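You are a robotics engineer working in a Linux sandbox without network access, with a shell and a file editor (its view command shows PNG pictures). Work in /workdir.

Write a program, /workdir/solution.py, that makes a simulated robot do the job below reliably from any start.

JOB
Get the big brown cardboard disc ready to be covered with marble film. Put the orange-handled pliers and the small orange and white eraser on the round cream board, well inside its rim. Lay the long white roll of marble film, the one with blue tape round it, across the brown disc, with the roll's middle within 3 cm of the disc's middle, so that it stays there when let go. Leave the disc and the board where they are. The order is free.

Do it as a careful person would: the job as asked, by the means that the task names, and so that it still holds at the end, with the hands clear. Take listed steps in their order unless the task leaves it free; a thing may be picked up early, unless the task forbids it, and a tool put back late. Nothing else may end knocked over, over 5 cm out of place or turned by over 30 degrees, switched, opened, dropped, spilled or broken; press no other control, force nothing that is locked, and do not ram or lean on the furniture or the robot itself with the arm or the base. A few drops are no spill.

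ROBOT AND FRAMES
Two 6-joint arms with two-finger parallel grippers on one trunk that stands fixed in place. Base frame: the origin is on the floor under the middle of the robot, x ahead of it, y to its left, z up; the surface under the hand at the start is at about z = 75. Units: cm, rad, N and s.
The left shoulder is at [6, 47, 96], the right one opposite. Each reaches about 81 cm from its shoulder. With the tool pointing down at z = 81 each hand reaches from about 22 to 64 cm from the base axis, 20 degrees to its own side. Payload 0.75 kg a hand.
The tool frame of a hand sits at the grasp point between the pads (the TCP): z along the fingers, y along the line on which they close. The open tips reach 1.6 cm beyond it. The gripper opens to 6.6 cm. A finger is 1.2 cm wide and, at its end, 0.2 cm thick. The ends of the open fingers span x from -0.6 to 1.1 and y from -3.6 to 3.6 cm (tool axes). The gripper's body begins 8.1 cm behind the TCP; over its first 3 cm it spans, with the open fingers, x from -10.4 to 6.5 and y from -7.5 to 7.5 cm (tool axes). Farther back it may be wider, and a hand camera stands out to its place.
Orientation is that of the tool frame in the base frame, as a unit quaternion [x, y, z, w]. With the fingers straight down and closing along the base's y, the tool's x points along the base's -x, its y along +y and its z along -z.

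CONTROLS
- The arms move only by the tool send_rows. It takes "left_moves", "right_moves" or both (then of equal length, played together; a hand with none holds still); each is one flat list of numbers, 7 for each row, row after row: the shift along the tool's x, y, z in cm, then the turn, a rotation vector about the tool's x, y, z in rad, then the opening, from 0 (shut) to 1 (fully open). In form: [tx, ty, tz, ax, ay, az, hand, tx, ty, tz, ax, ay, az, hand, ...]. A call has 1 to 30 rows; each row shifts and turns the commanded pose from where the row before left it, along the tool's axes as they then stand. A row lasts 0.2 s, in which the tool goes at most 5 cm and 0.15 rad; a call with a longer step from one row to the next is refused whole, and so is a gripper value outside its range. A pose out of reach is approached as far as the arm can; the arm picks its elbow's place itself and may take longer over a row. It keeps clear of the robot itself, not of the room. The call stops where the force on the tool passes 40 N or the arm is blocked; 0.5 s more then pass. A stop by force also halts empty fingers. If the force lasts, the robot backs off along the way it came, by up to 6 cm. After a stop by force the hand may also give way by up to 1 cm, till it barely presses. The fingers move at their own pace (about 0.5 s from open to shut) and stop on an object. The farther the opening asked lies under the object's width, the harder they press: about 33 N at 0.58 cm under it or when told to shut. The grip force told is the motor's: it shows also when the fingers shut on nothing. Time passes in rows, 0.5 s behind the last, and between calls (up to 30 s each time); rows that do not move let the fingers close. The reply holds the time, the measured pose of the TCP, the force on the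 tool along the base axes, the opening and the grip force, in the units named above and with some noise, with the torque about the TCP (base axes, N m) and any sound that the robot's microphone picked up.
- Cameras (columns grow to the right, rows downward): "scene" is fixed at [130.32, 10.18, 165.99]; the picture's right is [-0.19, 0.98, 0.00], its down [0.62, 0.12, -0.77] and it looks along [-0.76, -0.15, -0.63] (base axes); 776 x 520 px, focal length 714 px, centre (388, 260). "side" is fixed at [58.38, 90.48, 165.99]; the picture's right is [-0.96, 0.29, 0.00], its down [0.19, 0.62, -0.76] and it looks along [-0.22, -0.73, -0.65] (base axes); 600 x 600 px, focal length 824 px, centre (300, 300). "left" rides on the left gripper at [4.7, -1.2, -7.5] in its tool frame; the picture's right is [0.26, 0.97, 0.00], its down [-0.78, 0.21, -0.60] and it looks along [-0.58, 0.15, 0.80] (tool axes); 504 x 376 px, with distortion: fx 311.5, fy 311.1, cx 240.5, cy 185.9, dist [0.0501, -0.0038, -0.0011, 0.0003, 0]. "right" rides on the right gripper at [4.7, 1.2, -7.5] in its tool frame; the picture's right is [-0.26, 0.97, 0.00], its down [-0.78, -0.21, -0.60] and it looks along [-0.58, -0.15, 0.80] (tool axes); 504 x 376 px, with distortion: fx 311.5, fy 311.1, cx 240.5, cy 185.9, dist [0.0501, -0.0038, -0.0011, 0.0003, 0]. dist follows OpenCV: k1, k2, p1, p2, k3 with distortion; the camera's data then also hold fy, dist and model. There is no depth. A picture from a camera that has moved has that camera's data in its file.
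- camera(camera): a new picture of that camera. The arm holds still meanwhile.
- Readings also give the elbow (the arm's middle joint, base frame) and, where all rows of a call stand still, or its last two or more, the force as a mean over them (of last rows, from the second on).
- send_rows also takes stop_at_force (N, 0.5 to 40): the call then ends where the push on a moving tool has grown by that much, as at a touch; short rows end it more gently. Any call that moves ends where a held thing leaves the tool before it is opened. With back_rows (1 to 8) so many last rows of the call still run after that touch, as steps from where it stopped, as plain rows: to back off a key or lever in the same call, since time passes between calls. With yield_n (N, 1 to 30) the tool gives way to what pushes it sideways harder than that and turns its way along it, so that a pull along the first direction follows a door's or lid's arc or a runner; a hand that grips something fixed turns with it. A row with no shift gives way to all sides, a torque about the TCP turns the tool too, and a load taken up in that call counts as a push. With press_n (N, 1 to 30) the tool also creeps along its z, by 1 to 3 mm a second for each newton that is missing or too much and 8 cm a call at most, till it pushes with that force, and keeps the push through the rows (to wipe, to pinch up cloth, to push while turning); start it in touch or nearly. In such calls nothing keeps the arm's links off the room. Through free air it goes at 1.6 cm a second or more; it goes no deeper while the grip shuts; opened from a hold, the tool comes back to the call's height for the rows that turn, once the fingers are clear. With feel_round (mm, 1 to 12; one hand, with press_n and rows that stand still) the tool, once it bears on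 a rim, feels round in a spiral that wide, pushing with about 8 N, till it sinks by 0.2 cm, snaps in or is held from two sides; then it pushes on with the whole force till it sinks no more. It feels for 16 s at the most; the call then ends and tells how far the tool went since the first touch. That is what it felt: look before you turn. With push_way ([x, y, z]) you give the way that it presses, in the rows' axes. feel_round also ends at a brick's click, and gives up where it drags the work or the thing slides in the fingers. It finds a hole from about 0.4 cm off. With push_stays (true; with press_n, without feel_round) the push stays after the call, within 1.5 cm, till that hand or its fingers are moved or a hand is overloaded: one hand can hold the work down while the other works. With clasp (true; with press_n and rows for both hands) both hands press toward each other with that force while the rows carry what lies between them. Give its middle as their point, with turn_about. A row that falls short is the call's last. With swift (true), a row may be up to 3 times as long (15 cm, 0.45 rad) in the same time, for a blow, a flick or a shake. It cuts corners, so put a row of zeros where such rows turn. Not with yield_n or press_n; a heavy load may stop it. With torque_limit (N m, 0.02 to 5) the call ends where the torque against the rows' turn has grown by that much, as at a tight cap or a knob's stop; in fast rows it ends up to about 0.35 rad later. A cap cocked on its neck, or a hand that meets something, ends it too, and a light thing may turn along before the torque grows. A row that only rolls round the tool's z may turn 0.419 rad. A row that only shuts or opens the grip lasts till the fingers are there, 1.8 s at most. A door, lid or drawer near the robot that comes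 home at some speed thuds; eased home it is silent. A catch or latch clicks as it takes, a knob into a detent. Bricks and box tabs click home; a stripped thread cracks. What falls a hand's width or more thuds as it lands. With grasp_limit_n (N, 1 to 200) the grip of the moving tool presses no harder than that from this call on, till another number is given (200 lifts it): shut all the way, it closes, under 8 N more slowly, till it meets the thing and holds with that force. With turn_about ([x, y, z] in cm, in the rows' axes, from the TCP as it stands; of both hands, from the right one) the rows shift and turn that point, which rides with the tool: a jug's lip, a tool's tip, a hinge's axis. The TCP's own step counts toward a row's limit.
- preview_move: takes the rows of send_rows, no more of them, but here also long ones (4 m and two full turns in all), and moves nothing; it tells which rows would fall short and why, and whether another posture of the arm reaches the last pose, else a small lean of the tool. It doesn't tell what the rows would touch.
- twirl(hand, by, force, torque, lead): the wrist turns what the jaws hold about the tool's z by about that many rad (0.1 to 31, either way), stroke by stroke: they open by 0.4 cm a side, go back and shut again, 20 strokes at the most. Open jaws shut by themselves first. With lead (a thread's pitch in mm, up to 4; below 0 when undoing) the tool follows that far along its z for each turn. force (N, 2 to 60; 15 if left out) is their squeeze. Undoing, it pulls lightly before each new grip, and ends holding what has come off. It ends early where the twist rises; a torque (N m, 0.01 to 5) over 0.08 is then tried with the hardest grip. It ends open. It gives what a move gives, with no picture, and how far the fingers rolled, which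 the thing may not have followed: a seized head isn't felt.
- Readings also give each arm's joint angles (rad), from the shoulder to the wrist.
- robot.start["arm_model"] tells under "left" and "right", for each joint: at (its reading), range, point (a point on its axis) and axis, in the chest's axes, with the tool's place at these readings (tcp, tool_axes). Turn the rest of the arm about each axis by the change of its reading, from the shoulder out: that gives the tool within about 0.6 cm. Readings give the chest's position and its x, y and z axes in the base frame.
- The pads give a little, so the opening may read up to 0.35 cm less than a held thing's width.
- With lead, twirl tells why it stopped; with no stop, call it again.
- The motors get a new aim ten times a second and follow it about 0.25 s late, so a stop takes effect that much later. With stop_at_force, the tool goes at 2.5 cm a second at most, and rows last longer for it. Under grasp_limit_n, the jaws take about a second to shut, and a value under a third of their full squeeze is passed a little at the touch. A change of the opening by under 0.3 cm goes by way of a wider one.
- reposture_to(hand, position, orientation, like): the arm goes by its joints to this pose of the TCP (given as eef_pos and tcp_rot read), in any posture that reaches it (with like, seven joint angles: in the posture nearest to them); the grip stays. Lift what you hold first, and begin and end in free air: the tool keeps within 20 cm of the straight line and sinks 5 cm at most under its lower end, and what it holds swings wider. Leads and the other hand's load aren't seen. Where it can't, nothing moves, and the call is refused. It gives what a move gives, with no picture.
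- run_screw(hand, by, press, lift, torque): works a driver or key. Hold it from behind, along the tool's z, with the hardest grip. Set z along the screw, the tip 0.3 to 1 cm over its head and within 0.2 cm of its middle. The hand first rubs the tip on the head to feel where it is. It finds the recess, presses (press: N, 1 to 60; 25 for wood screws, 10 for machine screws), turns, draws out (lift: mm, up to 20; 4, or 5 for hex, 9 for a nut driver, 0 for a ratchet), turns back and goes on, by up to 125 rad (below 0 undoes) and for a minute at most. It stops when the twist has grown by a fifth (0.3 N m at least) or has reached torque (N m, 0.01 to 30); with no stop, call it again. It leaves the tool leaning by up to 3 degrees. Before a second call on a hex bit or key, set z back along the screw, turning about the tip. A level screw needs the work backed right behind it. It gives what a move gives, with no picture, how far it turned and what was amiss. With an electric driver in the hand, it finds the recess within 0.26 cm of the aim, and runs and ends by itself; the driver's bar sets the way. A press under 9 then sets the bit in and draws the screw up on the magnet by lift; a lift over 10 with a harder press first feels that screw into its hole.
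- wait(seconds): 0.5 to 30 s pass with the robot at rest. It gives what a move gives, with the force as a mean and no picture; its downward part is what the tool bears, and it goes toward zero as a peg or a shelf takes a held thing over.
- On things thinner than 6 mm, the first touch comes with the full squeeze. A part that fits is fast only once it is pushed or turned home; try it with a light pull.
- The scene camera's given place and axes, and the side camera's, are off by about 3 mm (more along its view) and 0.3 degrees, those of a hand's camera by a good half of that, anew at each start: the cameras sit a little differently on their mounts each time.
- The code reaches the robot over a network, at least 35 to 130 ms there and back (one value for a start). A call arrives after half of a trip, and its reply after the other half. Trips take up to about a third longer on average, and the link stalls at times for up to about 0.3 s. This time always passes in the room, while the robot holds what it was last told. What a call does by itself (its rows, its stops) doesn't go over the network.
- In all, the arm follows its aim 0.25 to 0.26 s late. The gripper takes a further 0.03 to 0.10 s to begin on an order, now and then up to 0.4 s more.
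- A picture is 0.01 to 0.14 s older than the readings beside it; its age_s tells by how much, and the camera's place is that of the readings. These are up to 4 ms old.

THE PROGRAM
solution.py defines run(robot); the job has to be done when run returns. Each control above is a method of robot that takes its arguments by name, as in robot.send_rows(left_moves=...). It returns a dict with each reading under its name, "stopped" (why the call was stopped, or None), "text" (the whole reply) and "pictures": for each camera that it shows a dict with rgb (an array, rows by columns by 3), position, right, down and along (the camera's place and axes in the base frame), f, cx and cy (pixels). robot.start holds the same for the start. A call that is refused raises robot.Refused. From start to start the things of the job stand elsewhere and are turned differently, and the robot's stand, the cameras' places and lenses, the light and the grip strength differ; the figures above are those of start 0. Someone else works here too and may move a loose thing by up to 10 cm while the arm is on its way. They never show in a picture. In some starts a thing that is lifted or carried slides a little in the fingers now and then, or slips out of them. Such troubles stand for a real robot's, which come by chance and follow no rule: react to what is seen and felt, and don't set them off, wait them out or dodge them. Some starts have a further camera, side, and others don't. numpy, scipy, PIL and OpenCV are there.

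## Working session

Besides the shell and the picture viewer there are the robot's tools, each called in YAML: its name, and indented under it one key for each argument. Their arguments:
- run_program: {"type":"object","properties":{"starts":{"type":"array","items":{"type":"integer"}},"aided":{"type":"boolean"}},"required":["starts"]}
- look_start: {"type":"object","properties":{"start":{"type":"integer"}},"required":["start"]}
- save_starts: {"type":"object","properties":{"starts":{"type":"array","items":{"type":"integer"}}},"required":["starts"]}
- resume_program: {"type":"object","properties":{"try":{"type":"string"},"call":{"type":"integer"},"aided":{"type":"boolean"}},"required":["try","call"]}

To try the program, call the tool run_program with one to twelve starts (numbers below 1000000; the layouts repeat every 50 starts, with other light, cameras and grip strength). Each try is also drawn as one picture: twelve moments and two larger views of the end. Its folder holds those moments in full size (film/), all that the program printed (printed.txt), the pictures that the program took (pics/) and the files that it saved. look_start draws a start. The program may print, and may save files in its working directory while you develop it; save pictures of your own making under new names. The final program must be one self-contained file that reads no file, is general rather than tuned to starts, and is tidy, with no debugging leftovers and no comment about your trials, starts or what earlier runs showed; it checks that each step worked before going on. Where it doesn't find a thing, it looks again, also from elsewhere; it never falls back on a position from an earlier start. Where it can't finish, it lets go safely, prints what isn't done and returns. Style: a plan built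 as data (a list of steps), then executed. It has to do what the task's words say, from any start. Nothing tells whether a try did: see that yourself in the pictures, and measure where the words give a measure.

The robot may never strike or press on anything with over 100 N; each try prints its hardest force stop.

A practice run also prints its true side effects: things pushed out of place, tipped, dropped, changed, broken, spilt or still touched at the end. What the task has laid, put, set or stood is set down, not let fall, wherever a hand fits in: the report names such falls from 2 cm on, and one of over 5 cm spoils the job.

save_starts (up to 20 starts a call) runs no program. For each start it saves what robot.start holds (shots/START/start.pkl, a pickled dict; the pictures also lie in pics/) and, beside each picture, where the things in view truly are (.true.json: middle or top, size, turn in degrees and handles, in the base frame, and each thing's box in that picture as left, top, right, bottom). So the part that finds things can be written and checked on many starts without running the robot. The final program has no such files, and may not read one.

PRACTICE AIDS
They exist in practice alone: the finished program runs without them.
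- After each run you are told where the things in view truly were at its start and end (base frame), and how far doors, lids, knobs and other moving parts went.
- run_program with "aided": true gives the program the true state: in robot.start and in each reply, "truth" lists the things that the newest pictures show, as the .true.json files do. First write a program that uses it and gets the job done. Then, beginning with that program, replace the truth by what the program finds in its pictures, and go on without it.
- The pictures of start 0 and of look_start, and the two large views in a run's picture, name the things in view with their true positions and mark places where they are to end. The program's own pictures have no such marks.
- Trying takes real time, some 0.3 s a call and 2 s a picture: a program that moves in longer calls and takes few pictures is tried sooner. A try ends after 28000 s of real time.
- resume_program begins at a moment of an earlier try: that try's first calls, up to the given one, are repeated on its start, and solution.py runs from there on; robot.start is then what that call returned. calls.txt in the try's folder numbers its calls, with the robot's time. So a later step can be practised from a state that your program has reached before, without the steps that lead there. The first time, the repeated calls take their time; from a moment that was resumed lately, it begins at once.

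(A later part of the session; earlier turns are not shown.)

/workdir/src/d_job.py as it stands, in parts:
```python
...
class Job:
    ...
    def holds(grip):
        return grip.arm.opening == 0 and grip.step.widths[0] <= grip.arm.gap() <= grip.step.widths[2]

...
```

```bash
cd /workdir && cat src/d_job.py src/z_dev.py
```

```text
# ---------------------------------------------------------------- doing it

MAX_ROUNDS = 24
SEARCH_REACH = 38.0
SEARCH_HEADINGS = (55, 20, 80)      # degrees from straight ahead toward the robot's middle


class Job:
    def __init__(self, robot):
        self.robot = robot
        self.arms = [Arm(robot, "left"), Arm(robot, "right")]
        self.places, self.hazard = {}, None
        self.pattern = veins(View(robot.start["pictures"]["scene"]))[0]
        for arm in self.arms:
            arm.calibrate(arm.placed(robot.start["pictures"][arm.name]), self.pattern, doubt_shift=1.5)

    # ------------------------------------------------------------ looking

    def picture(self, camera):
        return View(self.robot.camera(camera=camera)["pictures"][camera])

    def further_views(self):
        """Views from elsewhere, for a thing that the scene camera does not show."""
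        if "side" in self.robot.start["pictures"]:
            view = self.picture("side")
            register(view, self.pattern, view.position, 0.02, 1.0)
            yield view
        for angle, arm in product(SEARCH_HEADINGS, self.arms):
            facing = -np.sign(arm.shoulder[1]) * np.radians(angle)
            arm.swing_to(at_height(arm.shoulder[:2] + SEARCH_REACH * heading(facing), TABLE_Z + 27),
                         tool_turn(facing))
            view = arm.calibrate(arm.look(), self.pattern)
            arm.park()
            yield view

    def find_things(self, view):
        for group, min_share in ((LOOSE, 0.6), (MATS, 0.35)):
            found = {thing: locate(thing, view, min_share) for thing in group if thing not in self.places}
            self.places.update({thing: spot for thing, spot in found.items() if spot})
            for thing in set(group) & set(self.places):
                view.leave_out(thing, self.places[thing])
        return len(self.places) == len(LOOSE + MATS)

    def survey(self):
        """With the hands out of the way, find everything anew."""
        for arm in self.arms:
            arm.park()
        scene, self.places = self.picture("scene"), {}
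        complete = self.find_things(scene)
        self.pattern = veins(scene)[0]
        if not complete:
            any(self.find_things(view) for view in self.further_views())
        self.hazard = hazard_map(scene, self.places)

    def lies_on(self, thing, mat):
        return mat.distance(self.places[mat], self.places[thing].to_table(thing.footprint)).min() < 0

    def is_done(self, step):
        if not {step.thing, step.onto} <= set(self.places):
            return False
        spot, middle = self.places[step.thing], self.places[step.onto].xy
        inside = not step.aim_within or length(spot.to_table(step.thing.outline) - middle).max() < step.onto.radius - 1.8
        free = all(other.distance(self.places[other], spot.to_table(step.thing.footprint)).min() > -0.8
                   for other in set(LOOSE) & set(self.places) - {step.thing})
        return length(spot.xy - middle) <= step.done_within and inside and free

    def can_begin(self, step):
        return ({step.thing, step.onto} <= set(self.places)
                and not any(self.lies_on(thing, step.onto) for thing in step.must_leave if thing in self.places))

    def recheck(self, thing, spot, view):
        """The thing's spot as the hand's camera sees it from near by."""
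        if thing is ROLL:
            found = refine(thing, [view, self.picture("scene")], spot, 0.25)
        else:
            found = refine(thing, [view], spot, 0.25) or locate(thing, view, 0.25, square(spot.xy, thing.radius + 4))
        if not found or length(found.to_table(thing.outline) - spot.to_table(thing.outline)).max() > 2.5:
            raise StepFailed(f"the {thing.name} is no longer where it was seen")
        return found

    # ------------------------------------------------------------ handling

    def approach(self, planner, transfer):
        """Bring the open hand just over the thing, looking as it goes."""
        grip, thing = transfer.grip, transfer.grip.step.thing
        arm, spot = grip.arm, transfer.route[0]
        position, turn = planner.pose(grip, spot)
        back = -turn.apply(UP)
        arm.set_gap(FULL_GAP)
        arm.swing_to(position + 17.0 * back, turn)
        arm.calibrate(arm.look(), self.pattern)
        arm.settle(position + 9.0 * back, turn)
        spot = self.recheck(thing, spot, arm.calibrate(arm.look(), self.pattern))
        position, turn = planner.pose(grip, spot)
        if max(arm.strain(position, turn), arm.strain(*planner.pose(grip, transfer.route[-1]))) > 1.25:
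            raise StepFailed(f"the {arm.name} arm does not reach as far as was planned")
        arm.move(position + 5.5 * UP, turn, 1.0)
        arm.move(position + max(3.2, thing.height + 0.5) * UP, turn, 0.7)
        transfer.route[0] = self.recheck(thing, spot, arm.look())

    def take(self, planner, transfer):
        """Feel for the surface and shut the fingers just over it."""
        grip, step, arm = transfer.grip, transfer.grip.step, transfer.grip.arm
        position, turn = planner.pose(grip, transfer.route[0])
        arm.set_gap(step.widths[1] + 2.4)
        for aside in (0, 0.35, -0.35):
            aim = position + aside * turn.apply([0, 1, 0])
            arm.move(aim + 2.5 * UP, turn, 0.6)
            surface = arm.touch_down(aim, turn, 1.9)
            if surface < 0.7:
                break
            arm.rise(2.5 - surface, 0.6)
        else:
            arm.error_shift = arm.error_shift - 0.25 * UP
            raise StepFailed(f"a finger met something beside the {step.thing.name}")
        arm.rise(step.tip_clearance, 1.0)
        arm.set_gap(0, rows=6)
        arm.set_gap(0)
        if not self.holds(grip):
            arm.set_gap(step.widths[1] + 2.4, rows=4)
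            raise StepFailed(f"the fingers missed the {step.thing.name}")
        arm.error_shift = arm.error_shift - surface * UP

    @staticmethod
    def holds(grip):
        return grip.arm.opening == 0 and grip.step.widths[0] <= grip.arm.gap() <= grip.step.widths[2]

    def carry(self, grip, route, lift):
        """Lift the thing and carry it level through the spots of a route."""
        arm, step = grip.arm, grip.step
        level = TABLE_Z + lift + step.tip_clearance
        arm.move(*grip.pose(route[0], level), 0.4)
        for start, end in zip(route, route[1:]):
            sweep = length(end.to_table(step.thing.outline) - start.to_table(step.thing.outline)).max()
            arm.follow(arm.joints(*arm.as_read(*grip.pose(leg(start, end, 2 + int(sweep))[1:], level))))
            if not self.holds(grip):
                raise StepFailed(f"the {step.thing.name} slipped")

    def set_down(self, planner, grip, spot):
        """Lower the thing till it bears, then open the fingers slowly and only a little."""
        arm, step = grip.arm, grip.step
        position, turn = planner.pose(grip, spot)
        position = position + step.tip_clearance * UP
        arm.settle(position + 1.9 * UP, turn, 0.6, tolerance=0.4)
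        arm.touch_down(position, turn, 1.3)
        arm.rise(0.12, 1.0)
        arm.set_gap(arm.gap() + 1.4, rows=10)

    def perform(self, planner, transfer):
        grip = transfer.grip
        try:
            self.approach(planner, transfer)
            self.take(planner, transfer)
            self.carry(grip, transfer.route, transfer.lift)
            self.set_down(planner, grip, transfer.route[-1])
        except StepFailed:
            self.let_go(planner, transfer)
            raise

    def let_go(self, planner, transfer):
        """After a mishap, put whatever is still between the fingers back where it was taken from."""
        grip, arm = transfer.grip, transfer.grip.arm
        if arm.opening > 0 or arm.gap() < 0.5:
            return
        position, turn = arm.pose()
        yaw = bearing(turn.apply([0, 1, 0])) - np.pi / 2 - grip.flip
        here = Spot(position[:2] - grip.along * heading(yaw), yaw)
        try:
            self.carry(grip, [here, transfer.route[0]], transfer.lift)
            self.set_down(planner, grip, transfer.route[0])
        except StepFailed:
            arm.set_gap(arm.gap() + 1.4, rows=10)

    # ------------------------------------------------------------ the executor

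    def execute(self, plan):
        """Work till a fresh look shows every step done; returns the steps that are not."""
        failures, open_steps = Counter(), plan
        for rounds_left in range(MAX_ROUNDS, -1, -1):
            step = None
            try:
                self.survey()
                open_steps = [step for step in plan if not self.is_done(step)]
                if not open_steps or not rounds_left:
                    break
                step = min(filter(self.can_begin, open_steps), key=lambda s: failures[s] // 2, default=None)
                if step is None:
                    raise StepFailed("not everything was found")
                planner = Planner(self.arms, self.places, self.hazard)
                transfer = planner.plan(step, open_steps[open_steps.index(step) + 1:])
                print(f"{step}: {transfer.grip.arm.name} hand, from {transfer.route[0]} to {transfer.route[-1]}")
                self.perform(planner, transfer)
            except StepFailed as failure:
                failures[step] += 1
                print(f"Looking again, because {failure}.")
        return open_steps


def run(robot):
    left_over = Job(robot).execute(PLAN)
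    for step in left_over:
        print(f"Not done: {step}.")
    if not left_over:
        print("All steps are done.")


np.set_printoptions(suppress=True,precision=2,linewidth=220)
_LOG=open('log.txt','w')
def _log(*a): print(*a,file=_LOG); _LOG.flush()
import builtins
def print(*a,**k):
    builtins.print(*a,**k)
    if not k: builtins.print('##',*a,file=_LOG)
def _wrap(cls,name,after):
    f=getattr(cls,name)
    def g(self,*a,**k):
        r=f(self,*a,**k); after(self,r,*a,**k); return r
    setattr(cls,name,g)
def _F(a): return np.array(a.reply[a.name+'_ft_force'])
def _mv(a,r,p,R,speed=1.5,touching=False):
    q,Q=a.pose(); _log('   ','T' if touching else 'm',a.name[0],'t%.1f'%a.reply['time'],p,'err',q-p,np.degrees((Q*R.inv()).as_rotvec()).round(1),'F',_F(a),'gap',a.gap())
_wrap(Arm,'move',_mv)
_wrap(Arm,'touch_down',lambda a,r,*x:_log('  touch',round(r,2)))
_wrap(Arm,'set_gap',lambda a,r,g,**k:_log('  gap',round(g,2),'->',a.gap(),a.reply[a.name+'_grasp_force'],'F',_F(a)))
_wrap(Arm,'calibrate',lambda a,r,*x,**k:_log('  look',np.degrees(a.error_turn.as_rotvec()),a.error_shift))
_wrap(Job,'recheck',lambda j,r,t,s,v:_log('  recheck',t.name,r,r.xy-s.xy,'%.1f'%np.degrees(r.yaw-s.yaw),'m%.2f'%r.match))
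_wrap(Job,'survey',lambda j,r:_log('survey',' | '.join('%s %s m%.2f'%(t.name[:7],s,s.match) for t,s in j.places.items())))
_wrap(Job,'carry',lambda j,r,g,route,l:_log('  carried err',g.arm.pose()[0]-g.pose(route[-1],TABLE_Z+l+g.step.tip_clearance)[0],_F(g.arm),g.arm.gap()))
_wrap(Planner,'plan',lambda p,r,*x:_log('plan',r.grip.arm.name,'along',r.grip.along,'flip %.0f lean %.0f bank %.0f'%tuple(np.degrees([r.grip.flip,r.grip.lean,r.grip.bank])),'lift',r.lift,'cost %.1f'%p.last_cost,*r.route))
_reg=register
def register(*a):
    r=_reg(*a)
    if r is None: _log('  NO FIX')
    return r

_held={}
def _shot(arm,tag):
    th=_held['thing']; v=arm.look(); m=colour_map(v.rgb,next(iter(th.colours)),1).astype(np.float32)
    if tag=='shut':
        _held['ref']=m; _held['n']=_held.get('n',0)+1; _held['ims']=[]
    ref=_held['ref']; sc=cv2.matchTemplate(np.pad(m,60),ref,cv2.TM_CCORR)/max((ref**2).sum(),1); k=np.unravel_index(sc.argmax(),sc.shape)
    _log('  HOLD',th.name,tag,'n',int(ref.sum()),'shift',np.subtract(k,60),'best %.2f kept %.2f'%(sc.max(),sc[60,60]),'gap',arm.gap())
    _held['ims'].append(cv2.resize(v.lens['rgb'],None,fx=.5,fy=.5,interpolation=cv2.INTER_AREA)); cv2.imwrite('hold%d.png'%_held['n'],np.hstack(_held['ims'])[...,::-1])
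def _took(j,r,p,t): _held['thing']=t.grip.step.thing; _shot(t.grip.arm,'shut')
_wrap(Job,'take',_took)
def _fol(a,r,path,touching=False):
    if a.opening==0 and len(path)>3 and 'ref' in _held and a.gap()>.5: _shot(a,'moved')
_wrap(Arm,'follow',_fol)
```

```bash
cd /workdir && ls runs; for d in runs/009*; do echo == $d; grep -E "HOLD|plan|##|survey|touch|carried" $d/log.txt; done
```

```text
003_start0
004_start1
004_start22
004_start27
005_start24
006_start3
007_start0
008_start24
008_start5
009_start0
009_start1
009_start24
009_start5
== runs/009_start0
survey pliers (34.7, -15.7) at 91 deg m0.95 | eraser (38.9, -10.9) at 90 deg m0.85 | film ro (59.0, -11.2) at 90 deg m0.85 | brown d (34.7, -15.3) at -0 deg m0.86 | cream b (30.1, 18.8) at 1 deg m0.88
plan right along -0.2 flip 0 lean 0 bank 0 lift 3.2 cost 6.1 (34.7, -15.7) at 91 deg (31.4, -7.9) at 91 deg (28.0, 0.0) at 91 deg
## pliers onto the cream board: right hand, from (34.7, -15.7) at 91 deg to (28.0, 0.0) at 91 deg
  touch 0.18
  HOLD pliers shut n 19861 shift [0 0] best 1.00 kept 1.00 gap 5.91
  HOLD pliers moved n 19861 shift [0 0] best 0.95 kept 0.95 gap 5.91
  HOLD pliers moved n 19861 shift [0 0] best 0.96 kept 0.96 gap 5.91
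  HOLD pliers moved n 19861 shift [0 0] best 0.96 kept 0.96 gap 5.91
  carried err [ 0.1   0.01 -0.01] [ -8.7 -20.1   0.4] 5.91
  touch -0.06
survey pliers (28.1, 0.0) at 92 deg m0.96 | eraser (39.0, -10.8) at 91 deg m0.95 | film ro (59.1, -11.2) at 90 deg m0.85 | brown d (34.7, -15.1) at -0 deg m0.85 | cream b (30.1, 18.8) at 1 deg m0.90
plan left along -0.2 flip 180 lean 0 bank 0 lift 1.9 cost 2.5 (28.1, 0.0) at 92 deg (29.8, 9.6) at 99 deg (31.4, 19.2) at 105 deg
## pliers onto the cream board: left hand, from (28.1, 0.0) at 92 deg to (31.4, 19.2) at 105 deg
  touch 0.17
  HOLD pliers shut n 22089 shift [0 0] best 1.00 kept 1.00 gap 5.89
  HOLD pliers moved n 22089 shift [-14  -1] best 0.80 kept 0.73 gap 5.9
## Looking again, because the left arm was stopped: stopped in row 12 (left hand): the held thing left the tool; the commanded pose is now the measured one.
survey pliers (29.3, 6.8) at 98 deg m0.96 | eraser (39.0, -10.8) at 92 deg m0.96 | film ro (59.1, -11.2) at 90 deg m0.85 | brown d (34.7, -15.1) at -0 deg m0.85 | cream b (30.1, 18.8) at -0 deg m0.91
plan left along -0.2 flip 180 lean 0 bank 0 lift 1.9 cost 2.5 (29.3, 6.8) at 98 deg (30.4, 13.0) at 102 deg (31.4, 19.2) at 105 deg
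## pliers onto the cream board: left hand, from (29.3, 6.8) at 98 deg to (31.4, 19.2) at 105 deg
  touch 1.39
  touch 0.05
  HOLD pliers shut n 21848 shift [0 0] best 1.00 kept 1.00 gap 5.93
  HOLD pliers moved n 21848 shift [0 0] best 0.98 kept 0.98 gap 5.93
  HOLD pliers moved n 21848 shift [0 0] best 0.99 kept 0.99 gap 5.93
  HOLD pliers moved n 21848 shift [0 0] best 0.99 kept 0.99 gap 5.93
  carried err [-0.01 -0.15  0.05] [  8.8 -11.9  -9.1] 5.93
  touch -0.09
survey pliers (31.5, 19.5) at 108 deg m0.97 | eraser (39.1, -10.8) at 91 deg m0.94 | film ro (59.1, -11.2) at 90 deg m0.85 | brown d (34.6, -15.3) at 0 deg m0.85 | cream b (30.1, 18.8) at 1 deg m0.89
plan right along 0.0 flip 0 lean 25 bank 0 lift 1.9 cost 4.0 (39.1, -10.8) at 91 deg (32.3, 2.3) at 83 deg (25.6, 15.5) at 75 deg
## eraser onto the cream board: right hand, from (39.1, -10.8) at 91 deg to (25.6, 15.5) at 75 deg
  touch 0.27
  HOLD eraser shut n 16955 shift [0 0] best 1.00 kept 1.00 gap 2.11
  HOLD eraser moved n 16955 shift [0 0] best 0.84 kept 0.84 gap 2.11
  HOLD eraser moved n 16955 shift [ -1 -27] best 0.42 kept 0.40 gap 2.1
  HOLD eraser moved n 16955 shift [-5 -1] best 0.38 kept 0.36 gap 2.1
  carried err [-0.01 -0.01 -0.16] [ -8.1 -28.    3.2] 2.1
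  touch 0.21
survey pliers (31.5, 19.6) at 109 deg m0.98 | eraser (26.3, 17.4) at 257 deg m0.98 | film ro (59.1, -11.2) at 90 deg m0.85 | brown d (33.9, -15.4) at -0 deg m0.86 | cream b (30.1, 18.7) at 2 deg m0.89
plan right along 0.0 flip 0 lean 20 bank -15 lift 1.9 cost 6.3 (59.1, -11.2) at 90 deg (45.9, -9.3) at 89 deg (33.9, -15.4) at 88 deg
## film roll onto the brown disc: right hand, from (59.1, -11.2) at 90 deg to (33.9, -15.4) at 88 deg
  touch 0.04
  HOLD film roll shut n 153 shift [0 0] best 1.00 kept 1.00 gap 4.15
  HOLD film roll moved n 153 shift [1 0] best 0.98 kept 0.82 gap 4.15
  HOLD film roll moved n 153 shift [1 0] best 0.98 kept 0.77 gap 4.15
  HOLD film roll moved n 153 shift [3 1] best 0.96 kept 0.22 gap 4.09
  carried err [0.11 0.07 0.45] [ 11.5  11.  -10. ] 4.09
  touch -0.76
survey pliers (31.5, 19.5) at 108 deg m0.97 | eraser (26.4, 17.4) at 256 deg m0.99 | film ro (33.9, -15.0) at 90 deg m0.86 | brown d (34.2, -15.2) at 0 deg m0.84 | cream b (30.1, 18.8) at -0 deg m0.89
## All steps are done.
== runs/009_start1
survey pliers (30.4, -20.0) at 90 deg m0.96 | eraser (34.8, -15.3) at 90 deg m0.82 | film ro (61.6, -3.1) at 90 deg m0.86 | brown d (30.6, -19.4) at -0 deg m0.87 | cream b (25.8, 14.1) at 1 deg m0.87
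plan right along -0.2 flip 0 lean 25 bank 0 lift 3.2 cost 3.5 (30.4, -20.0) at 90 deg (29.5, -4.0) at 75 deg (28.6, 12.1) at 60 deg
## pliers onto the cream board: right hand, from (30.4, -20.0) at 90 deg to (28.6, 12.1) at 60 deg
  touch 0.13
  HOLD pliers shut n 11188 shift [0 0] best 1.00 kept 1.00 gap 5.95
  HOLD pliers moved n 11188 shift [0 0] best 1.00 kept 1.00 gap 5.95
  HOLD pliers moved n 11188 shift [0 0] best 1.00 kept 1.00 gap 5.95
  HOLD pliers moved n 11188 shift [0 0] best 0.99 kept 0.99 gap 5.95
  carried err [-0.28 -0.18 -0.53] [ -9.2 -27.2   0.7] 5.95
  touch -0.05
survey pliers (28.6, 12.2) at 63 deg m0.98 | eraser (34.8, -15.2) at 91 deg m0.90 | film ro (61.6, -3.1) at 90 deg m0.86 | brown d (30.6, -19.3) at 1 deg m0.88 | cream b (25.8, 14.1) at 1 deg m0.89
plan right along 0.0 flip 0 lean 10 bank 0 lift 1.9 cost 5.2 (34.8, -15.2) at 91 deg (35.4, -8.6) at 91 deg (36.0, -2.0) at 91 deg
## eraser onto the cream board: right hand, from (34.8, -15.2) at 91 deg to (36.0, -2.0) at 91 deg
  touch -0.08
  HOLD eraser shut n 15562 shift [0 0] best 1.00 kept 1.00 gap 2.1
  HOLD eraser moved n 15562 shift [0 0] best 0.94 kept 0.94 gap 2.1
  HOLD eraser moved n 15562 shift [0 0] best 0.96 kept 0.96 gap 2.1
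  HOLD eraser moved n 15562 shift [0 0] best 0.64 kept 0.64 gap 2.1
  carried err [0.1  0.04 0.02] [-14.2 -18.5   2.7] 2.1
  touch -0.32
survey pliers (28.6, 12.2) at 63 deg m0.98 | eraser (36.3, -1.4) at 92 deg m0.95 | film ro (61.6, -3.1) at 90 deg m0.86 | brown d (31.4, -19.5) at 1 deg m0.84 | cream b (25.7, 14.2) at 2 deg m0.88
plan left along 0.0 flip 180 lean 18 bank 0 lift 3.25 cost 2.2 (36.3, -1.4) at 92 deg (33.1, 10.4) at 61 deg (23.3, 17.5) at 30 deg
## eraser onto the cream board: left hand, from (36.3, -1.4) at 92 deg to (23.3, 17.5) at 30 deg
  touch 0.12
  HOLD eraser shut n 9444 shift [0 0] best 1.00 kept 1.00 gap 2.09
  HOLD eraser moved n 9444 shift [0 0] best 0.94 kept 0.94 gap 2.09
  HOLD eraser moved n 9444 shift [0 0] best 0.91 kept 0.91 gap 2.09
  HOLD eraser moved n 9444 shift [-1  0] best 0.38 kept 0.38 gap 2.09
  carried err [ 0.23 -0.02  0.18] [10.  -8.6 -6.3] 2.09
  touch 0.2
survey pliers (28.6, 12.2) at 63 deg m0.98 | eraser (25.5, 18.7) at 207 deg m0.97 | film ro (61.6, -3.1) at 90 deg m0.86 | brown d (31.4, -19.4) at 0 deg m0.85 | cream b (25.7, 14.2) at 1 deg m0.88
plan right along -18 flip 0 lean 20 bank -8 lift 1.9 cost 8.2 (61.6, -3.1) at 90 deg (56.8, -11.5) at 100 deg (52.0, -20.0) at 110 deg
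## film roll onto the brown disc: right hand, from (61.6, -3.1) at 90 deg to (52.0, -20.0) at 110 deg
  touch -0.1
  HOLD film roll shut n 3582 shift [0 0] best 1.00 kept 1.00 gap 4.19
  HOLD film roll moved n 3582 shift [0 0] best 0.92 kept 0.92 gap 4.19
  HOLD film roll moved n 3582 shift [0 0] best 0.87 kept 0.87 gap 4.2
  HOLD film roll moved n 3582 shift [0 0] best 0.89 kept 0.89 gap 4.2
  carried err [0.09 0.04 0.16] [22.9  2.9 -9.7] 4.2
  touch 0.76
survey pliers (28.6, 12.2) at 63 deg m0.98 | eraser (25.5, 18.7) at 207 deg m0.97 | film ro (51.8, -20.0) at 111 deg m0.85 | brown d (31.3, -19.5) at -0 deg m0.89 | cream b (25.8, 14.1) at 1 deg m0.89
plan right along 0.0 flip 180 lean 0 bank 0 lift 1.9 cost 3.1 (51.8, -20.0) at 111 deg (41.5, -19.7) at 252 deg (31.3, -19.5) at 252 deg
## film roll onto the brown disc: right hand, from (51.8, -20.0) at 111 deg to (31.3, -19.5) at 252 deg
  touch 0.23
  HOLD film roll shut n 0 shift [-60 -60] best 0.00 kept 0.00 gap 3.85
  HOLD film roll moved n 0 shift [-60 -60] best 0.00 kept 0.00 gap 3.85
  HOLD film roll moved n 0 shift [-60 -60] best 0.00 kept 0.00 gap 3.85
  HOLD film roll moved n 0 shift [-60 -60] best 0.00 kept 0.00 gap 3.85
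  carried err [0.1  0.07 0.31] [11.2 13.  -9.8] 3.85
  touch -0.46
survey pliers (28.6, 12.2) at 63 deg m0.98 | eraser (25.5, 18.7) at 207 deg m0.96 | film ro (30.8, -20.0) at 71 deg m0.81 | brown d (31.6, -19.3) at 0 deg m0.87 | cream b (25.8, 14.1) at 1 deg m0.86
## All steps are done.
== runs/009_start24
survey pliers (30.9, -21.0) at 91 deg m0.94 | eraser (35.2, -16.2) at 90 deg m0.87 | film ro (51.6, -15.7) at 90 deg m0.84 | brown d (31.2, -20.6) at 1 deg m0.87 | cream b (32.6, 11.0) at 0 deg m0.88
plan right along -0.2 flip 0 lean 25 bank 0 lift 3.2 cost 2.7 (30.9, -21.0) at 91 deg (30.6, -5.8) at 90 deg (30.3, 9.4) at 90 deg
## pliers onto the cream board: right hand, from (30.9, -21.0) at 91 deg to (30.3, 9.4) at 90 deg
  touch 0.49
  HOLD pliers shut n 13293 shift [0 0] best 1.00 kept 1.00 gap 5.93
  HOLD pliers moved n 13293 shift [0 0] best 0.97 kept 0.97 gap 5.93
  HOLD pliers moved n 13293 shift [0 0] best 1.00 kept 1.00 gap 5.93
  HOLD pliers moved n 13293 shift [0 0] best 0.98 kept 0.98 gap 5.93
  carried err [-0.01 -0.09 -0.43] [-11.3 -22.4   0.5] 5.93
  touch 0.08
survey pliers (29.9, 9.6) at 88 deg m0.96 | eraser (35.4, -16.1) at 92 deg m0.94 | film ro (51.6, -15.7) at 90 deg m0.84 | brown d (31.3, -20.5) at -0 deg m0.88 | cream b (32.6, 11.0) at 1 deg m0.89
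plan right along 0.0 flip 0 lean 25 bank 0 lift 1.9 cost 1.9 (35.4, -16.1) at 92 deg (36.3, -4.2) at 84 deg (37.1, 7.7) at 75 deg
## eraser onto the cream board: right hand, from (35.4, -16.1) at 92 deg to (37.1, 7.7) at 75 deg
  touch 0.06
  HOLD eraser shut n 11852 shift [0 0] best 1.00 kept 1.00 gap 2.09
  HOLD eraser moved n 11852 shift [0 0] best 0.97 kept 0.97 gap 2.09
  HOLD eraser moved n 11852 shift [-11 -16] best 0.43 kept 0.38 gap 2.06
  HOLD eraser moved n 11852 shift [-16  -6] best 0.35 kept 0.23 gap 2.06
  carried err [ 0.04 -0.07 -0.22] [-13.2 -22.3   2.7] 2.06
  touch 0.32
survey pliers (29.8, 9.6) at 88 deg m0.96 | eraser (37.5, 10.4) at 255 deg m0.99 | film ro (51.6, -15.7) at 90 deg m0.84 | brown d (31.4, -20.3) at -0 deg m0.87 | cream b (32.6, 11.1) at -1 deg m0.88
plan right along 0.0 flip 0 lean 10 bank 0 lift 1.9 cost 3.6 (51.6, -15.7) at 90 deg (40.6, -14.1) at 72 deg (31.4, -20.3) at 72 deg
## film roll onto the brown disc: right hand, from (51.6, -15.7) at 90 deg to (31.4, -20.3) at 72 deg
  touch -0.04
  HOLD film roll shut n 143 shift [0 0] best 1.00 kept 1.00 gap 4.03
  HOLD film roll moved n 143 shift [0 0] best 0.93 kept 0.93 gap 4.03
  HOLD film roll moved n 143 shift [0 1] best 0.82 kept 0.74 gap 4.03
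  HOLD film roll moved n 143 shift [1 1] best 0.74 kept 0.59 gap 4.03
  carried err [0.13 0.12 0.48] [12.1 11.  -8.4] 4.03
  touch -0.32
survey pliers (29.7, 9.6) at 88 deg m0.97 | eraser (37.5, 10.4) at 255 deg m0.99 | film ro (31.6, -20.5) at 74 deg m0.79 | brown d (31.4, -20.3) at -0 deg m0.87 | cream b (32.7, 11.0) at 0 deg m0.85
## All steps are done.
== runs/009_start5
survey pliers (36.5, -20.1) at 90 deg m0.95 | eraser (40.8, -15.4) at 88 deg m0.91 | film ro (57.5, -11.3) at 90 deg m0.87 | brown d (36.5, -19.8) at 1 deg m0.94 | cream b (34.4, 14.0) at 1 deg m0.94
plan right along -0.2 flip 0 lean 25 bank 0 lift 3.2 cost 3.7 (36.5, -20.1) at 90 deg (34.3, -3.9) at 90 deg (32.1, 12.3) at 90 deg
## pliers onto the cream board: right hand, from (36.5, -20.1) at 90 deg to (32.1, 12.3) at 90 deg
  touch -0.06
  HOLD pliers shut n 11805 shift [0 0] best 1.00 kept 1.00 gap 5.91
  HOLD pliers moved n 11805 shift [0 0] best 0.99 kept 0.99 gap 5.91
  HOLD pliers moved n 11805 shift [-2  0] best 0.94 kept 0.94 gap 5.91
  HOLD pliers moved n 11805 shift [-1  0] best 0.92 kept 0.92 gap 5.91
  carried err [-0.01 -0.13 -0.3 ] [-12.1 -25.5   0.8] 5.91
  touch 0.28
survey pliers (32.4, 12.1) at 91 deg m0.97 | eraser (40.9, -15.3) at 90 deg m0.93 | film ro (57.5, -11.3) at 90 deg m0.86 | brown d (36.6, -19.8) at -0 deg m0.94 | cream b (34.5, 14.0) at 0 deg m0.93
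plan right along 0.0 flip 0 lean 0 bank 0 lift 1.9 cost 5.2 (40.9, -15.3) at 90 deg (34.4, -9.7) at 80 deg (28.0, -4.0) at 70 deg
## eraser onto the cream board: right hand, from (40.9, -15.3) at 90 deg to (28.0, -4.0) at 70 deg
  touch -0.03
  HOLD eraser shut n 18757 shift [0 0] best 1.00 kept 1.00 gap 2.11
  HOLD eraser moved n 18757 shift [0 0] best 0.90 kept 0.90 gap 2.11
  HOLD eraser moved n 18757 shift [0 0] best 0.72 kept 0.72 gap 2.11
  HOLD eraser moved n 18757 shift [-1  0] best 0.58 kept 0.58 gap 2.11
  carried err [ 0.03 -0.    0.04] [ -6.4 -15.8   1.8] 2.11
  touch -0.05
survey pliers (32.4, 12.1) at 91 deg m0.97 | eraser (29.1, -2.0) at 251 deg m0.98 | film ro (57.5, -11.3) at 90 deg m0.86 | brown d (36.7, -19.7) at 0 deg m0.94 | cream b (34.4, 13.9) at -0 deg m0.92
plan left along 0.0 flip 0 lean 10 bank 0 lift 1.9 cost 1.5 (29.1, -2.0) at 251 deg (41.6, -0.3) at 253 deg (39.7, 12.1) at 255 deg
## eraser onto the cream board: left hand, from (29.1, -2.0) at 251 deg to (39.7, 12.1) at 255 deg
  touch 0.15
  HOLD eraser shut n 6012 shift [0 0] best 1.00 kept 1.00 gap 2.1
  HOLD eraser moved n 6012 shift [0 0] best 0.97 kept 0.97 gap 2.1
  HOLD eraser moved n 6012 shift [0 0] best 0.98 kept 0.98 gap 2.1
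  HOLD eraser moved n 6012 shift [0 0] best 0.98 kept 0.98 gap 2.1
  carried err [-0.02 -0.17 -0.01] [ 13.  -12.2  -6.6] 2.1
  touch -0.27
survey pliers (32.4, 12.1) at 91 deg m0.97 | eraser (39.6, 11.8) at 257 deg m0.98 | film ro (57.5, -11.3) at 90 deg m0.87 | brown d (36.6, -19.6) at -0 deg m0.94 | cream b (34.5, 14.0) at -0 deg m0.93
plan right along 0.0 flip 0 lean 29 bank -8 lift 1.9 cost 2.7 (57.5, -11.3) at 90 deg (47.1, -15.5) at 87 deg (36.6, -19.6) at 84 deg
## film roll onto the brown disc: right hand, from (57.5, -11.3) at 90 deg to (36.6, -19.6) at 84 deg
  touch -0.12
  HOLD film roll shut n 27 shift [0 0] best 1.00 kept 1.00 gap 4.01
  HOLD film roll moved n 27 shift [ 1 -1] best 0.69 kept 0.61 gap 4.01
  HOLD film roll moved n 27 shift [6 0] best 0.43 kept -0.00 gap 3.92
  HOLD film roll moved n 27 shift [6 0] best 0.39 kept -0.00 gap 3.92
  carried err [0.19 0.03 0.36] [ 11.9   7.  -10.6] 3.92
  touch -0.56
survey pliers (32.4, 12.1) at 91 deg m0.97 | eraser (39.6, 11.8) at 256 deg m0.99 | film ro (37.8, -19.0) at 82 deg m0.87 | brown d (36.4, -19.2) at 0 deg m0.93 | cream b (34.4, 13.9) at 0 deg m0.92
## All steps are done.
```

```bash
cd /workdir && ls runs/009_start0 runs/009_start0/pics | head -80; python3 -c "
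import cv2,glob,numpy as np
ims=[cv2.imread(f) for f in sorted(glob.glob('runs/009_start0/hold*.png'))]
W=max(i.shape[1] for i in ims)
cv2.imwrite('pics/holds.png',np.vstack([np.pad(i,((0,0),(0,W-i.shape[1]),(0,0))) for i in ims]))
"; cat runs/009_start0/printed.txt | tail -30
```

```text
runs/009_start0:
calls.txt
film
film.png
hold1.png
hold2.png
hold3.png
hold4.png
hold5.png
log.txt
pics
printed.txt
solution.py

runs/009_start0/pics:
000_left.json
000_left.png
000_right.json
000_right.png
000_scene.json
000_scene.png
000_side.json
000_side.png
004_scene.json
004_scene.png
008_right.json
008_right.png
010_right.json
010_right.png
014_right.json
014_right.png
031_right.json
031_right.png
034_right.json
034_right.png
036_right.json
036_right.png
039_right.json
039_right.png
057_scene.json
057_scene.png
061_left.json
061_left.png
063_left.json
063_left.png
067_left.json
067_left.png
086_left.json
086_left.png
089_left.json
089_left.png
095_scene.json
095_scene.png
099_left.json
099_left.png
101_left.json
101_left.png
104_left.json
104_left.png
130_left.json
130_left.png
132_left.json
132_left.png
135_left.json
135_left.png
137_left.json
137_left.png
154_scene.json
154_scene.png
157_right.json
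157_right.png
160_right.json
160_right.png
163_right.json
163_right.png
179_right.json
179_right.png
182_right.json
182_right.png
184_right.json
pliers onto the cream board: right hand, from (34.7, -15.7) at 91 deg to (28.0, 0.0) at 91 deg
pliers onto the cream board: left hand, from (28.1, 0.0) at 92 deg to (31.4, 19.2) at 105 deg
Looking again, because the left arm was stopped: stopped in row 12 (left hand): the held thing left the tool; the commanded pose is now the measured one.
pliers onto the cream board: left hand, from (29.3, 6.8) at 98 deg to (31.4, 19.2) at 105 deg
eraser onto the cream board: right hand, from (39.1, -10.8) at 91 deg to (25.6, 15.5) at 75 deg
film roll onto the brown disc: right hand, from (59.1, -11.2) at 90 deg to (33.9, -15.4) at 88 deg
All steps are done.
```

View /workdir/pics/holds.png

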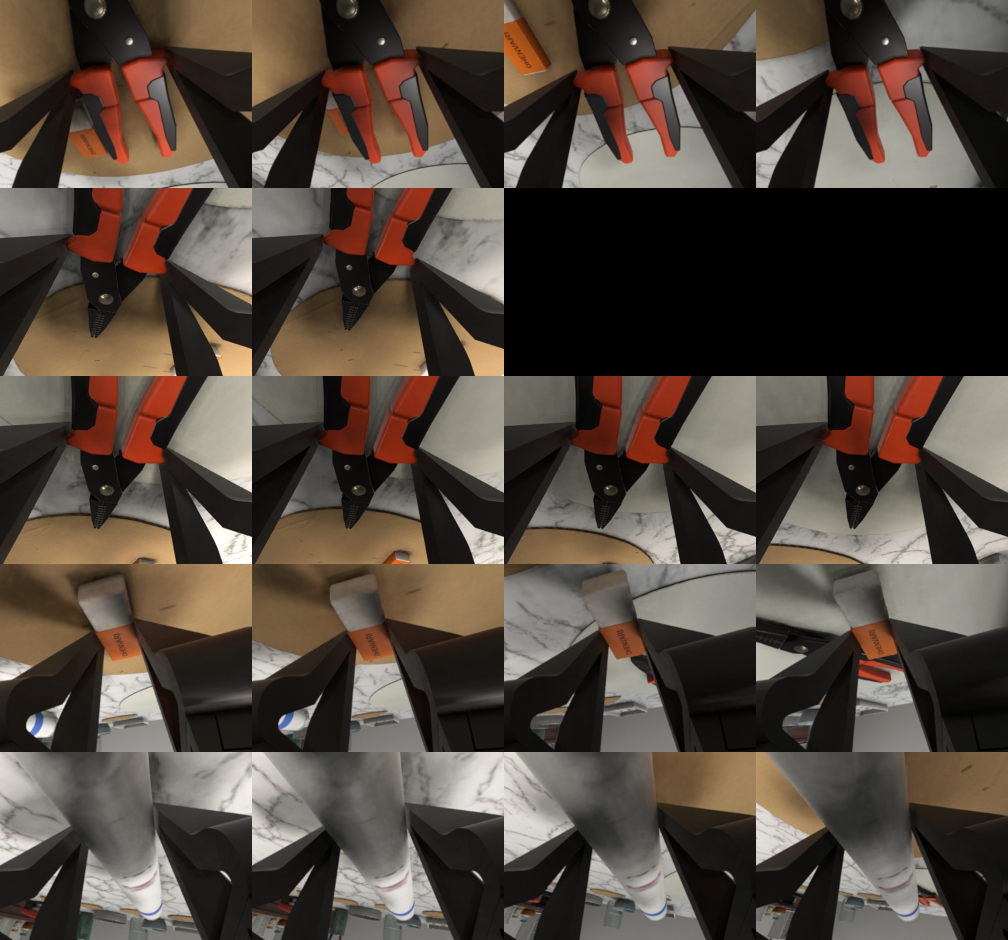

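```bash
cd /workdir && cat common.py; cat t_plan.py; grep recheck runs/009*/log.txt; ls shots | tr '\n' ' '; ls shots/0 shots/0/pics; cat shots/0/pics/000_scene.true.json | head -c 2500
```

```text
import pickle, json, glob, numpy as np, os, cv2
def load(s):
    st=pickle.load(open(f'/workdir/shots/{s}/start.pkl','rb'))
    T={}
    for f in glob.glob(f'/workdir/shots/{s}/pics/*.true.json'):
        for t in json.load(open(f))['things']: T[t['name']]=t
    return st,T
def project(c,P):
    d=np.asarray(P,float)-c['position']
    z=d@c['along']; x=d@c['right']/z; y=d@c['down']/z
    if 'dist' in c:
        k1,k2,p1,p2,k3=c['dist']; r=x*x+y*y; g=1+k1*r+k2*r*r+k3*r**3
        x,y=x*g+2*p1*x*y+p2*(r+2*x*x), y*g+p1*(r+2*y*y)+2*p2*x*y
    return np.stack([c['cx']+c['f']*x,c['cy']+c.get('fy',c['f'])*y],-1)
def top(c,x0,x1,y0,y1,z,res):
    X,Y=np.meshgrid(np.arange(x0,x1,res),np.arange(y0,y1,res),indexing='ij')
    uv=project(c,np.stack([X,Y,X*0+z],-1)).astype(np.float32)
    return cv2.remap(c['rgb'],uv[...,0]-.5,uv[...,1]-.5,cv2.INTER_CUBIC)
def save(n,im): cv2.imwrite('/workdir/pics/'+n+'.png',im[...,::-1])
def loadpic(path):
    c=json.load(open(path.replace('.png','.json')))
    for k in ('position','right','down','along','dist'):
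        if k in c: c[k]=np.array(c[k],float)
    c['rgb']=cv2.imread(path)[...,::-1].copy()
    return c
import sys,time
exec(''.join(open('src/'+f).read() for f in ('a_vision.py','b_arm.py','c_plan.py')))
from common import load,save
from multiprocessing import Pool
class Rb: pass
def one(s):
    st,T=load(s); rb=Rb(); rb.start=st
    arms=[Arm(rb,'left'),Arm(rb,'right')]
    rng=np.random.default_rng(s)
    for a in arms: a.error_turn=Rotation.from_rotvec(rng.normal(0,0.04,3))
    v=View(st['pictures']['scene']); P={}
    for group in (LOOSE,MATS):
        for t in group: P[t]=locate(t,v,0.4)
        for t in group: v.leave_out(t,P[t])
    hz=hazard_map(v,P); out='%2d '%s; t0=time.time()
    im=np.clip(v.top(TABLE_AREA,0.25,75)[0]*200,0,255).astype(np.uint8)
    def draw(t,sp,c): cv2.polylines(im,[np.int32((sp.to_table(t.outline)-TABLE_AREA[::2])[:,::-1]*4)],True,c,1)
    for i,step in enumerate(PLAN):
        for k in range(4):
            pl=Planner(arms,P,hz)
            try: tr=pl.plan(step,PLAN[i+1:])
            except StepFailed as e: out+=' FAIL'; break
            g=tr.grip; P[step.thing]=tr.route[-1]
            d=length(P[step.thing].xy-P[step.onto].xy)
            out+='| %s%s%s l%2.0f%s%s c%.1f h%.1f '%(step.thing.name[0],g.arm.name[0].upper(),'f' if g.flip else '',np.degrees(g.lean),' b' if g.bank else '',' a%d'%g.along if g.drags else '',pl.last_cost,tr.lift)
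            draw(step.thing,tr.route[1],(255,255,0))
            if d<=step.aim_within+.01: out+='d%.1f '%d; draw(step.thing,tr.route[2],(0,160,0)); break
            draw(step.thing,tr.route[2],(255,0,255))
    cv2.putText(im,str(s),(5,20),0,0.7,(0,255,0),2)
    return out+'%.0fs'%(time.time()-t0),im[:290,40:440]
if __name__=='__main__':
    S=list(range(int(sys.argv[1]),int(sys.argv[2])))
    with Pool(4) as p: R=p.map(one,S)
    for o,_ in R: print(o)
    ims=[i for _,i in R]
    for k in range(0,len(ims)-19,20): save('plan%d'%(k//20),np.vstack([np.hstack(ims[k+i:k+i+4]) for i in range(0,20,4)]))
runs/009_start0/log.txt:  recheck pliers (34.8, -15.5) at 90 deg [0.08 0.25] -1.4 m0.97
runs/009_start0/log.txt:  recheck pliers (34.9, -15.5) at 90 deg [0.08 0.  ] -0.1 m0.95
runs/009_start0/log.txt:  recheck pliers (27.8, -0.1) at 91 deg [-0.34 -0.08] -1.1 m0.99
runs/009_start0/log.txt:  recheck pliers (27.6, -0.2) at 91 deg [-0.2  -0.08] -0.7 m0.99
runs/009_start0/log.txt:  recheck pliers (29.1, 6.7) at 96 deg [-0.2  -0.12] -1.9 m0.99
runs/009_start0/log.txt:  recheck pliers (28.9, 6.5) at 96 deg [-0.22 -0.14] -0.2 m0.98
runs/009_start0/log.txt:  recheck eraser (39.3, -10.9) at 90 deg [ 0.22 -0.09] -1.0 m0.94
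runs/009_start0/log.txt:  recheck eraser (39.4, -10.8) at 90 deg [0.09 0.07] 0.2 m0.91
runs/009_start0/log.txt:  recheck film roll (59.0, -11.2) at 90 deg [-0.13 -0.03] 0.2 m0.79
runs/009_start0/log.txt:  recheck film roll (59.0, -11.2) at 90 deg [-0.03  0.04] -0.0 m0.79
runs/009_start1/log.txt:  recheck pliers (30.2, -19.4) at 89 deg [-0.16  0.57] -0.7 m0.97
runs/009_start1/log.txt:  recheck pliers (30.0, -19.0) at 90 deg [-0.21  0.39] 0.2 m0.96
runs/009_start1/log.txt:  recheck eraser (34.9, -15.1) at 90 deg [0.16 0.13] -1.5 m0.95
runs/009_start1/log.txt:  recheck eraser (34.7, -14.9) at 90 deg [-0.21  0.14] 0.2 m0.94
runs/009_start1/log.txt:  recheck eraser (36.2, -1.5) at 90 deg [-0.09 -0.11] -2.0 m0.98
runs/009_start1/log.txt:  recheck eraser (36.3, -1.4) at 89 deg [0.07 0.05] -0.6 m0.96
runs/009_start1/log.txt:  recheck film roll (61.5, -3.0) at 90 deg [-0.03  0.11] 0.0 m0.72
runs/009_start1/log.txt:  recheck film roll (61.5, -3.0) at 90 deg [-0.01 -0.01] 0.1 m0.71
runs/009_start1/log.txt:  recheck film roll (51.8, -20.0) at 111 deg [-0.   -0.02] -0.1 m0.83
runs/009_start1/log.txt:  recheck film roll (51.8, -20.0) at 111 deg [0.04 0.01] 0.2 m0.83
runs/009_start24/log.txt:  recheck pliers (31.7, -20.4) at 91 deg [0.8 0.6] 0.4 m0.94
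runs/009_start24/log.txt:  recheck pliers (31.9, -20.5) at 91 deg [ 0.14 -0.05] -0.3 m0.93
runs/009_start24/log.txt:  recheck eraser (35.7, -15.9) at 90 deg [0.28 0.14] -1.8 m0.95
runs/009_start24/log.txt:  recheck eraser (35.8, -16.2) at 91 deg [ 0.13 -0.26] 0.6 m0.98
runs/009_start24/log.txt:  recheck film roll (51.7, -15.7) at 90 deg [ 0.07 -0.02] 0.1 m0.80
runs/009_start24/log.txt:  recheck film roll (51.6, -15.7) at 90 deg [-0.06  0.04] -0.0 m0.81
runs/009_start5/log.txt:  recheck pliers (36.4, -19.9) at 90 deg [-0.1   0.19] -0.3 m0.97
runs/009_start5/log.txt:  recheck pliers (36.2, -19.8) at 90 deg [-0.15  0.11] -0.2 m0.97
runs/009_start5/log.txt:  recheck eraser (40.9, -15.2) at 92 deg [0.07 0.14] 2.2 m0.95
runs/009_start5/log.txt:  recheck eraser (40.9, -15.2) at 90 deg [-0.03  0.01] -2.3 m0.93
runs/009_start5/log.txt:  recheck eraser (29.1, -1.9) at 249 deg [0.06 0.11] -2.0 m0.99
runs/009_start5/log.txt:  recheck eraser (29.2, -1.8) at 249 deg [0.11 0.08] 0.2 m0.98
runs/009_start5/log.txt:  recheck film roll (57.4, -11.5) at 90 deg [-0.16 -0.16] -0.1 m0.77
runs/009_start5/log.txt:  recheck film roll (57.5, -11.4) at 90 deg [0.14 0.06] 0.3 m0.78
0 1 10 11 12 13 14 15 16 17 18 19 2 20 21 22 23 24 25 26 27 28 29 3 30 31 32 33 34 35 36 37 38 39 4 5 6 7 8 9 shots/0:
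pics
start.pkl

shots/0/pics:
000_left.json
000_left.png
000_left.true.json
000_right.json
000_right.png
000_right.true.json
000_scene.json
000_scene.png
000_scene.true.json
000_side.json
000_side.png
000_side.true.json
{"time_s": 0.0, "things": [{"name": "eraser", "centre": [40.3, -10.5, 75.9], "size": [6.2, 2.2, 1.2], "yaw": -90.0, "tilt": 0, "foot_top_z": [75.3, 76.5], "box": [351, 310, 386, 326]}, {"name": "cream board", "top": [31.3, 17.2, 75.2], "size": [18.0, 21.0], "yaw": 89.0}, {"name": "pliers", "centre": [35.1, -15.0, 76.0], "size": [18.3, 4.2, 1.4], "yaw": -90.0, "tilt": 0, "foot_top_z": [75.3, 76.7], "box": [302, 285, 400, 301]}, {"name": "taped marble film roll", "centre": [60.0, -10.9, 77.1], "size": [45.0, 4.2, 4.2], "yaw": -90.0, "tilt": 0, "foot_top_z": [75.0, 79.2], "box": [201, 364, 483, 432]}, {"name": "brown cardboard disc", "top": [36.0, -15.0, 75.3], "size": [19.0, 19.0], "yaw": -90.0}, {"name": "pliers handle", "centre": [37.5, -12.9, 76.0], "moves": "turns", "axis": [0.0, 0.0, -1.0], "pivot": [36.0, -19.0, 75.3], "now": -0.0, "shut_open": [0.0, 22.0], "box": [303, 289, 396, 317]}, {"name": "cardboard disc", "centre": [36.0, -15.0, 75.2], "size": [28.5, 29.1, 0.3], "yaw": -90.0, "tilt": 0, "foot_top_z": [75.0, 75.3], "box": [273, 251, 426, 361]}, {"name": "cream board disc", "centre": [31.4, 19.3, 75.1], "size": [31.1, 30.9, 0.2], "yaw": 89.0, "tilt": 0, "foot_top_z": [75.0, 75.2], "box": [452, 255, 624, 372]}, {"name": "glue gun stand", "centre": [54.3, -39.3, 76.6], "moves": "turns", "axis": [-0.83, -0.56, 0.0], "pivot": [55.0, -40.8, 78.4], "now": -0.0, "shut_open": [0.0, 135.0], "box": [174, 345, 199, 359]}]}
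```

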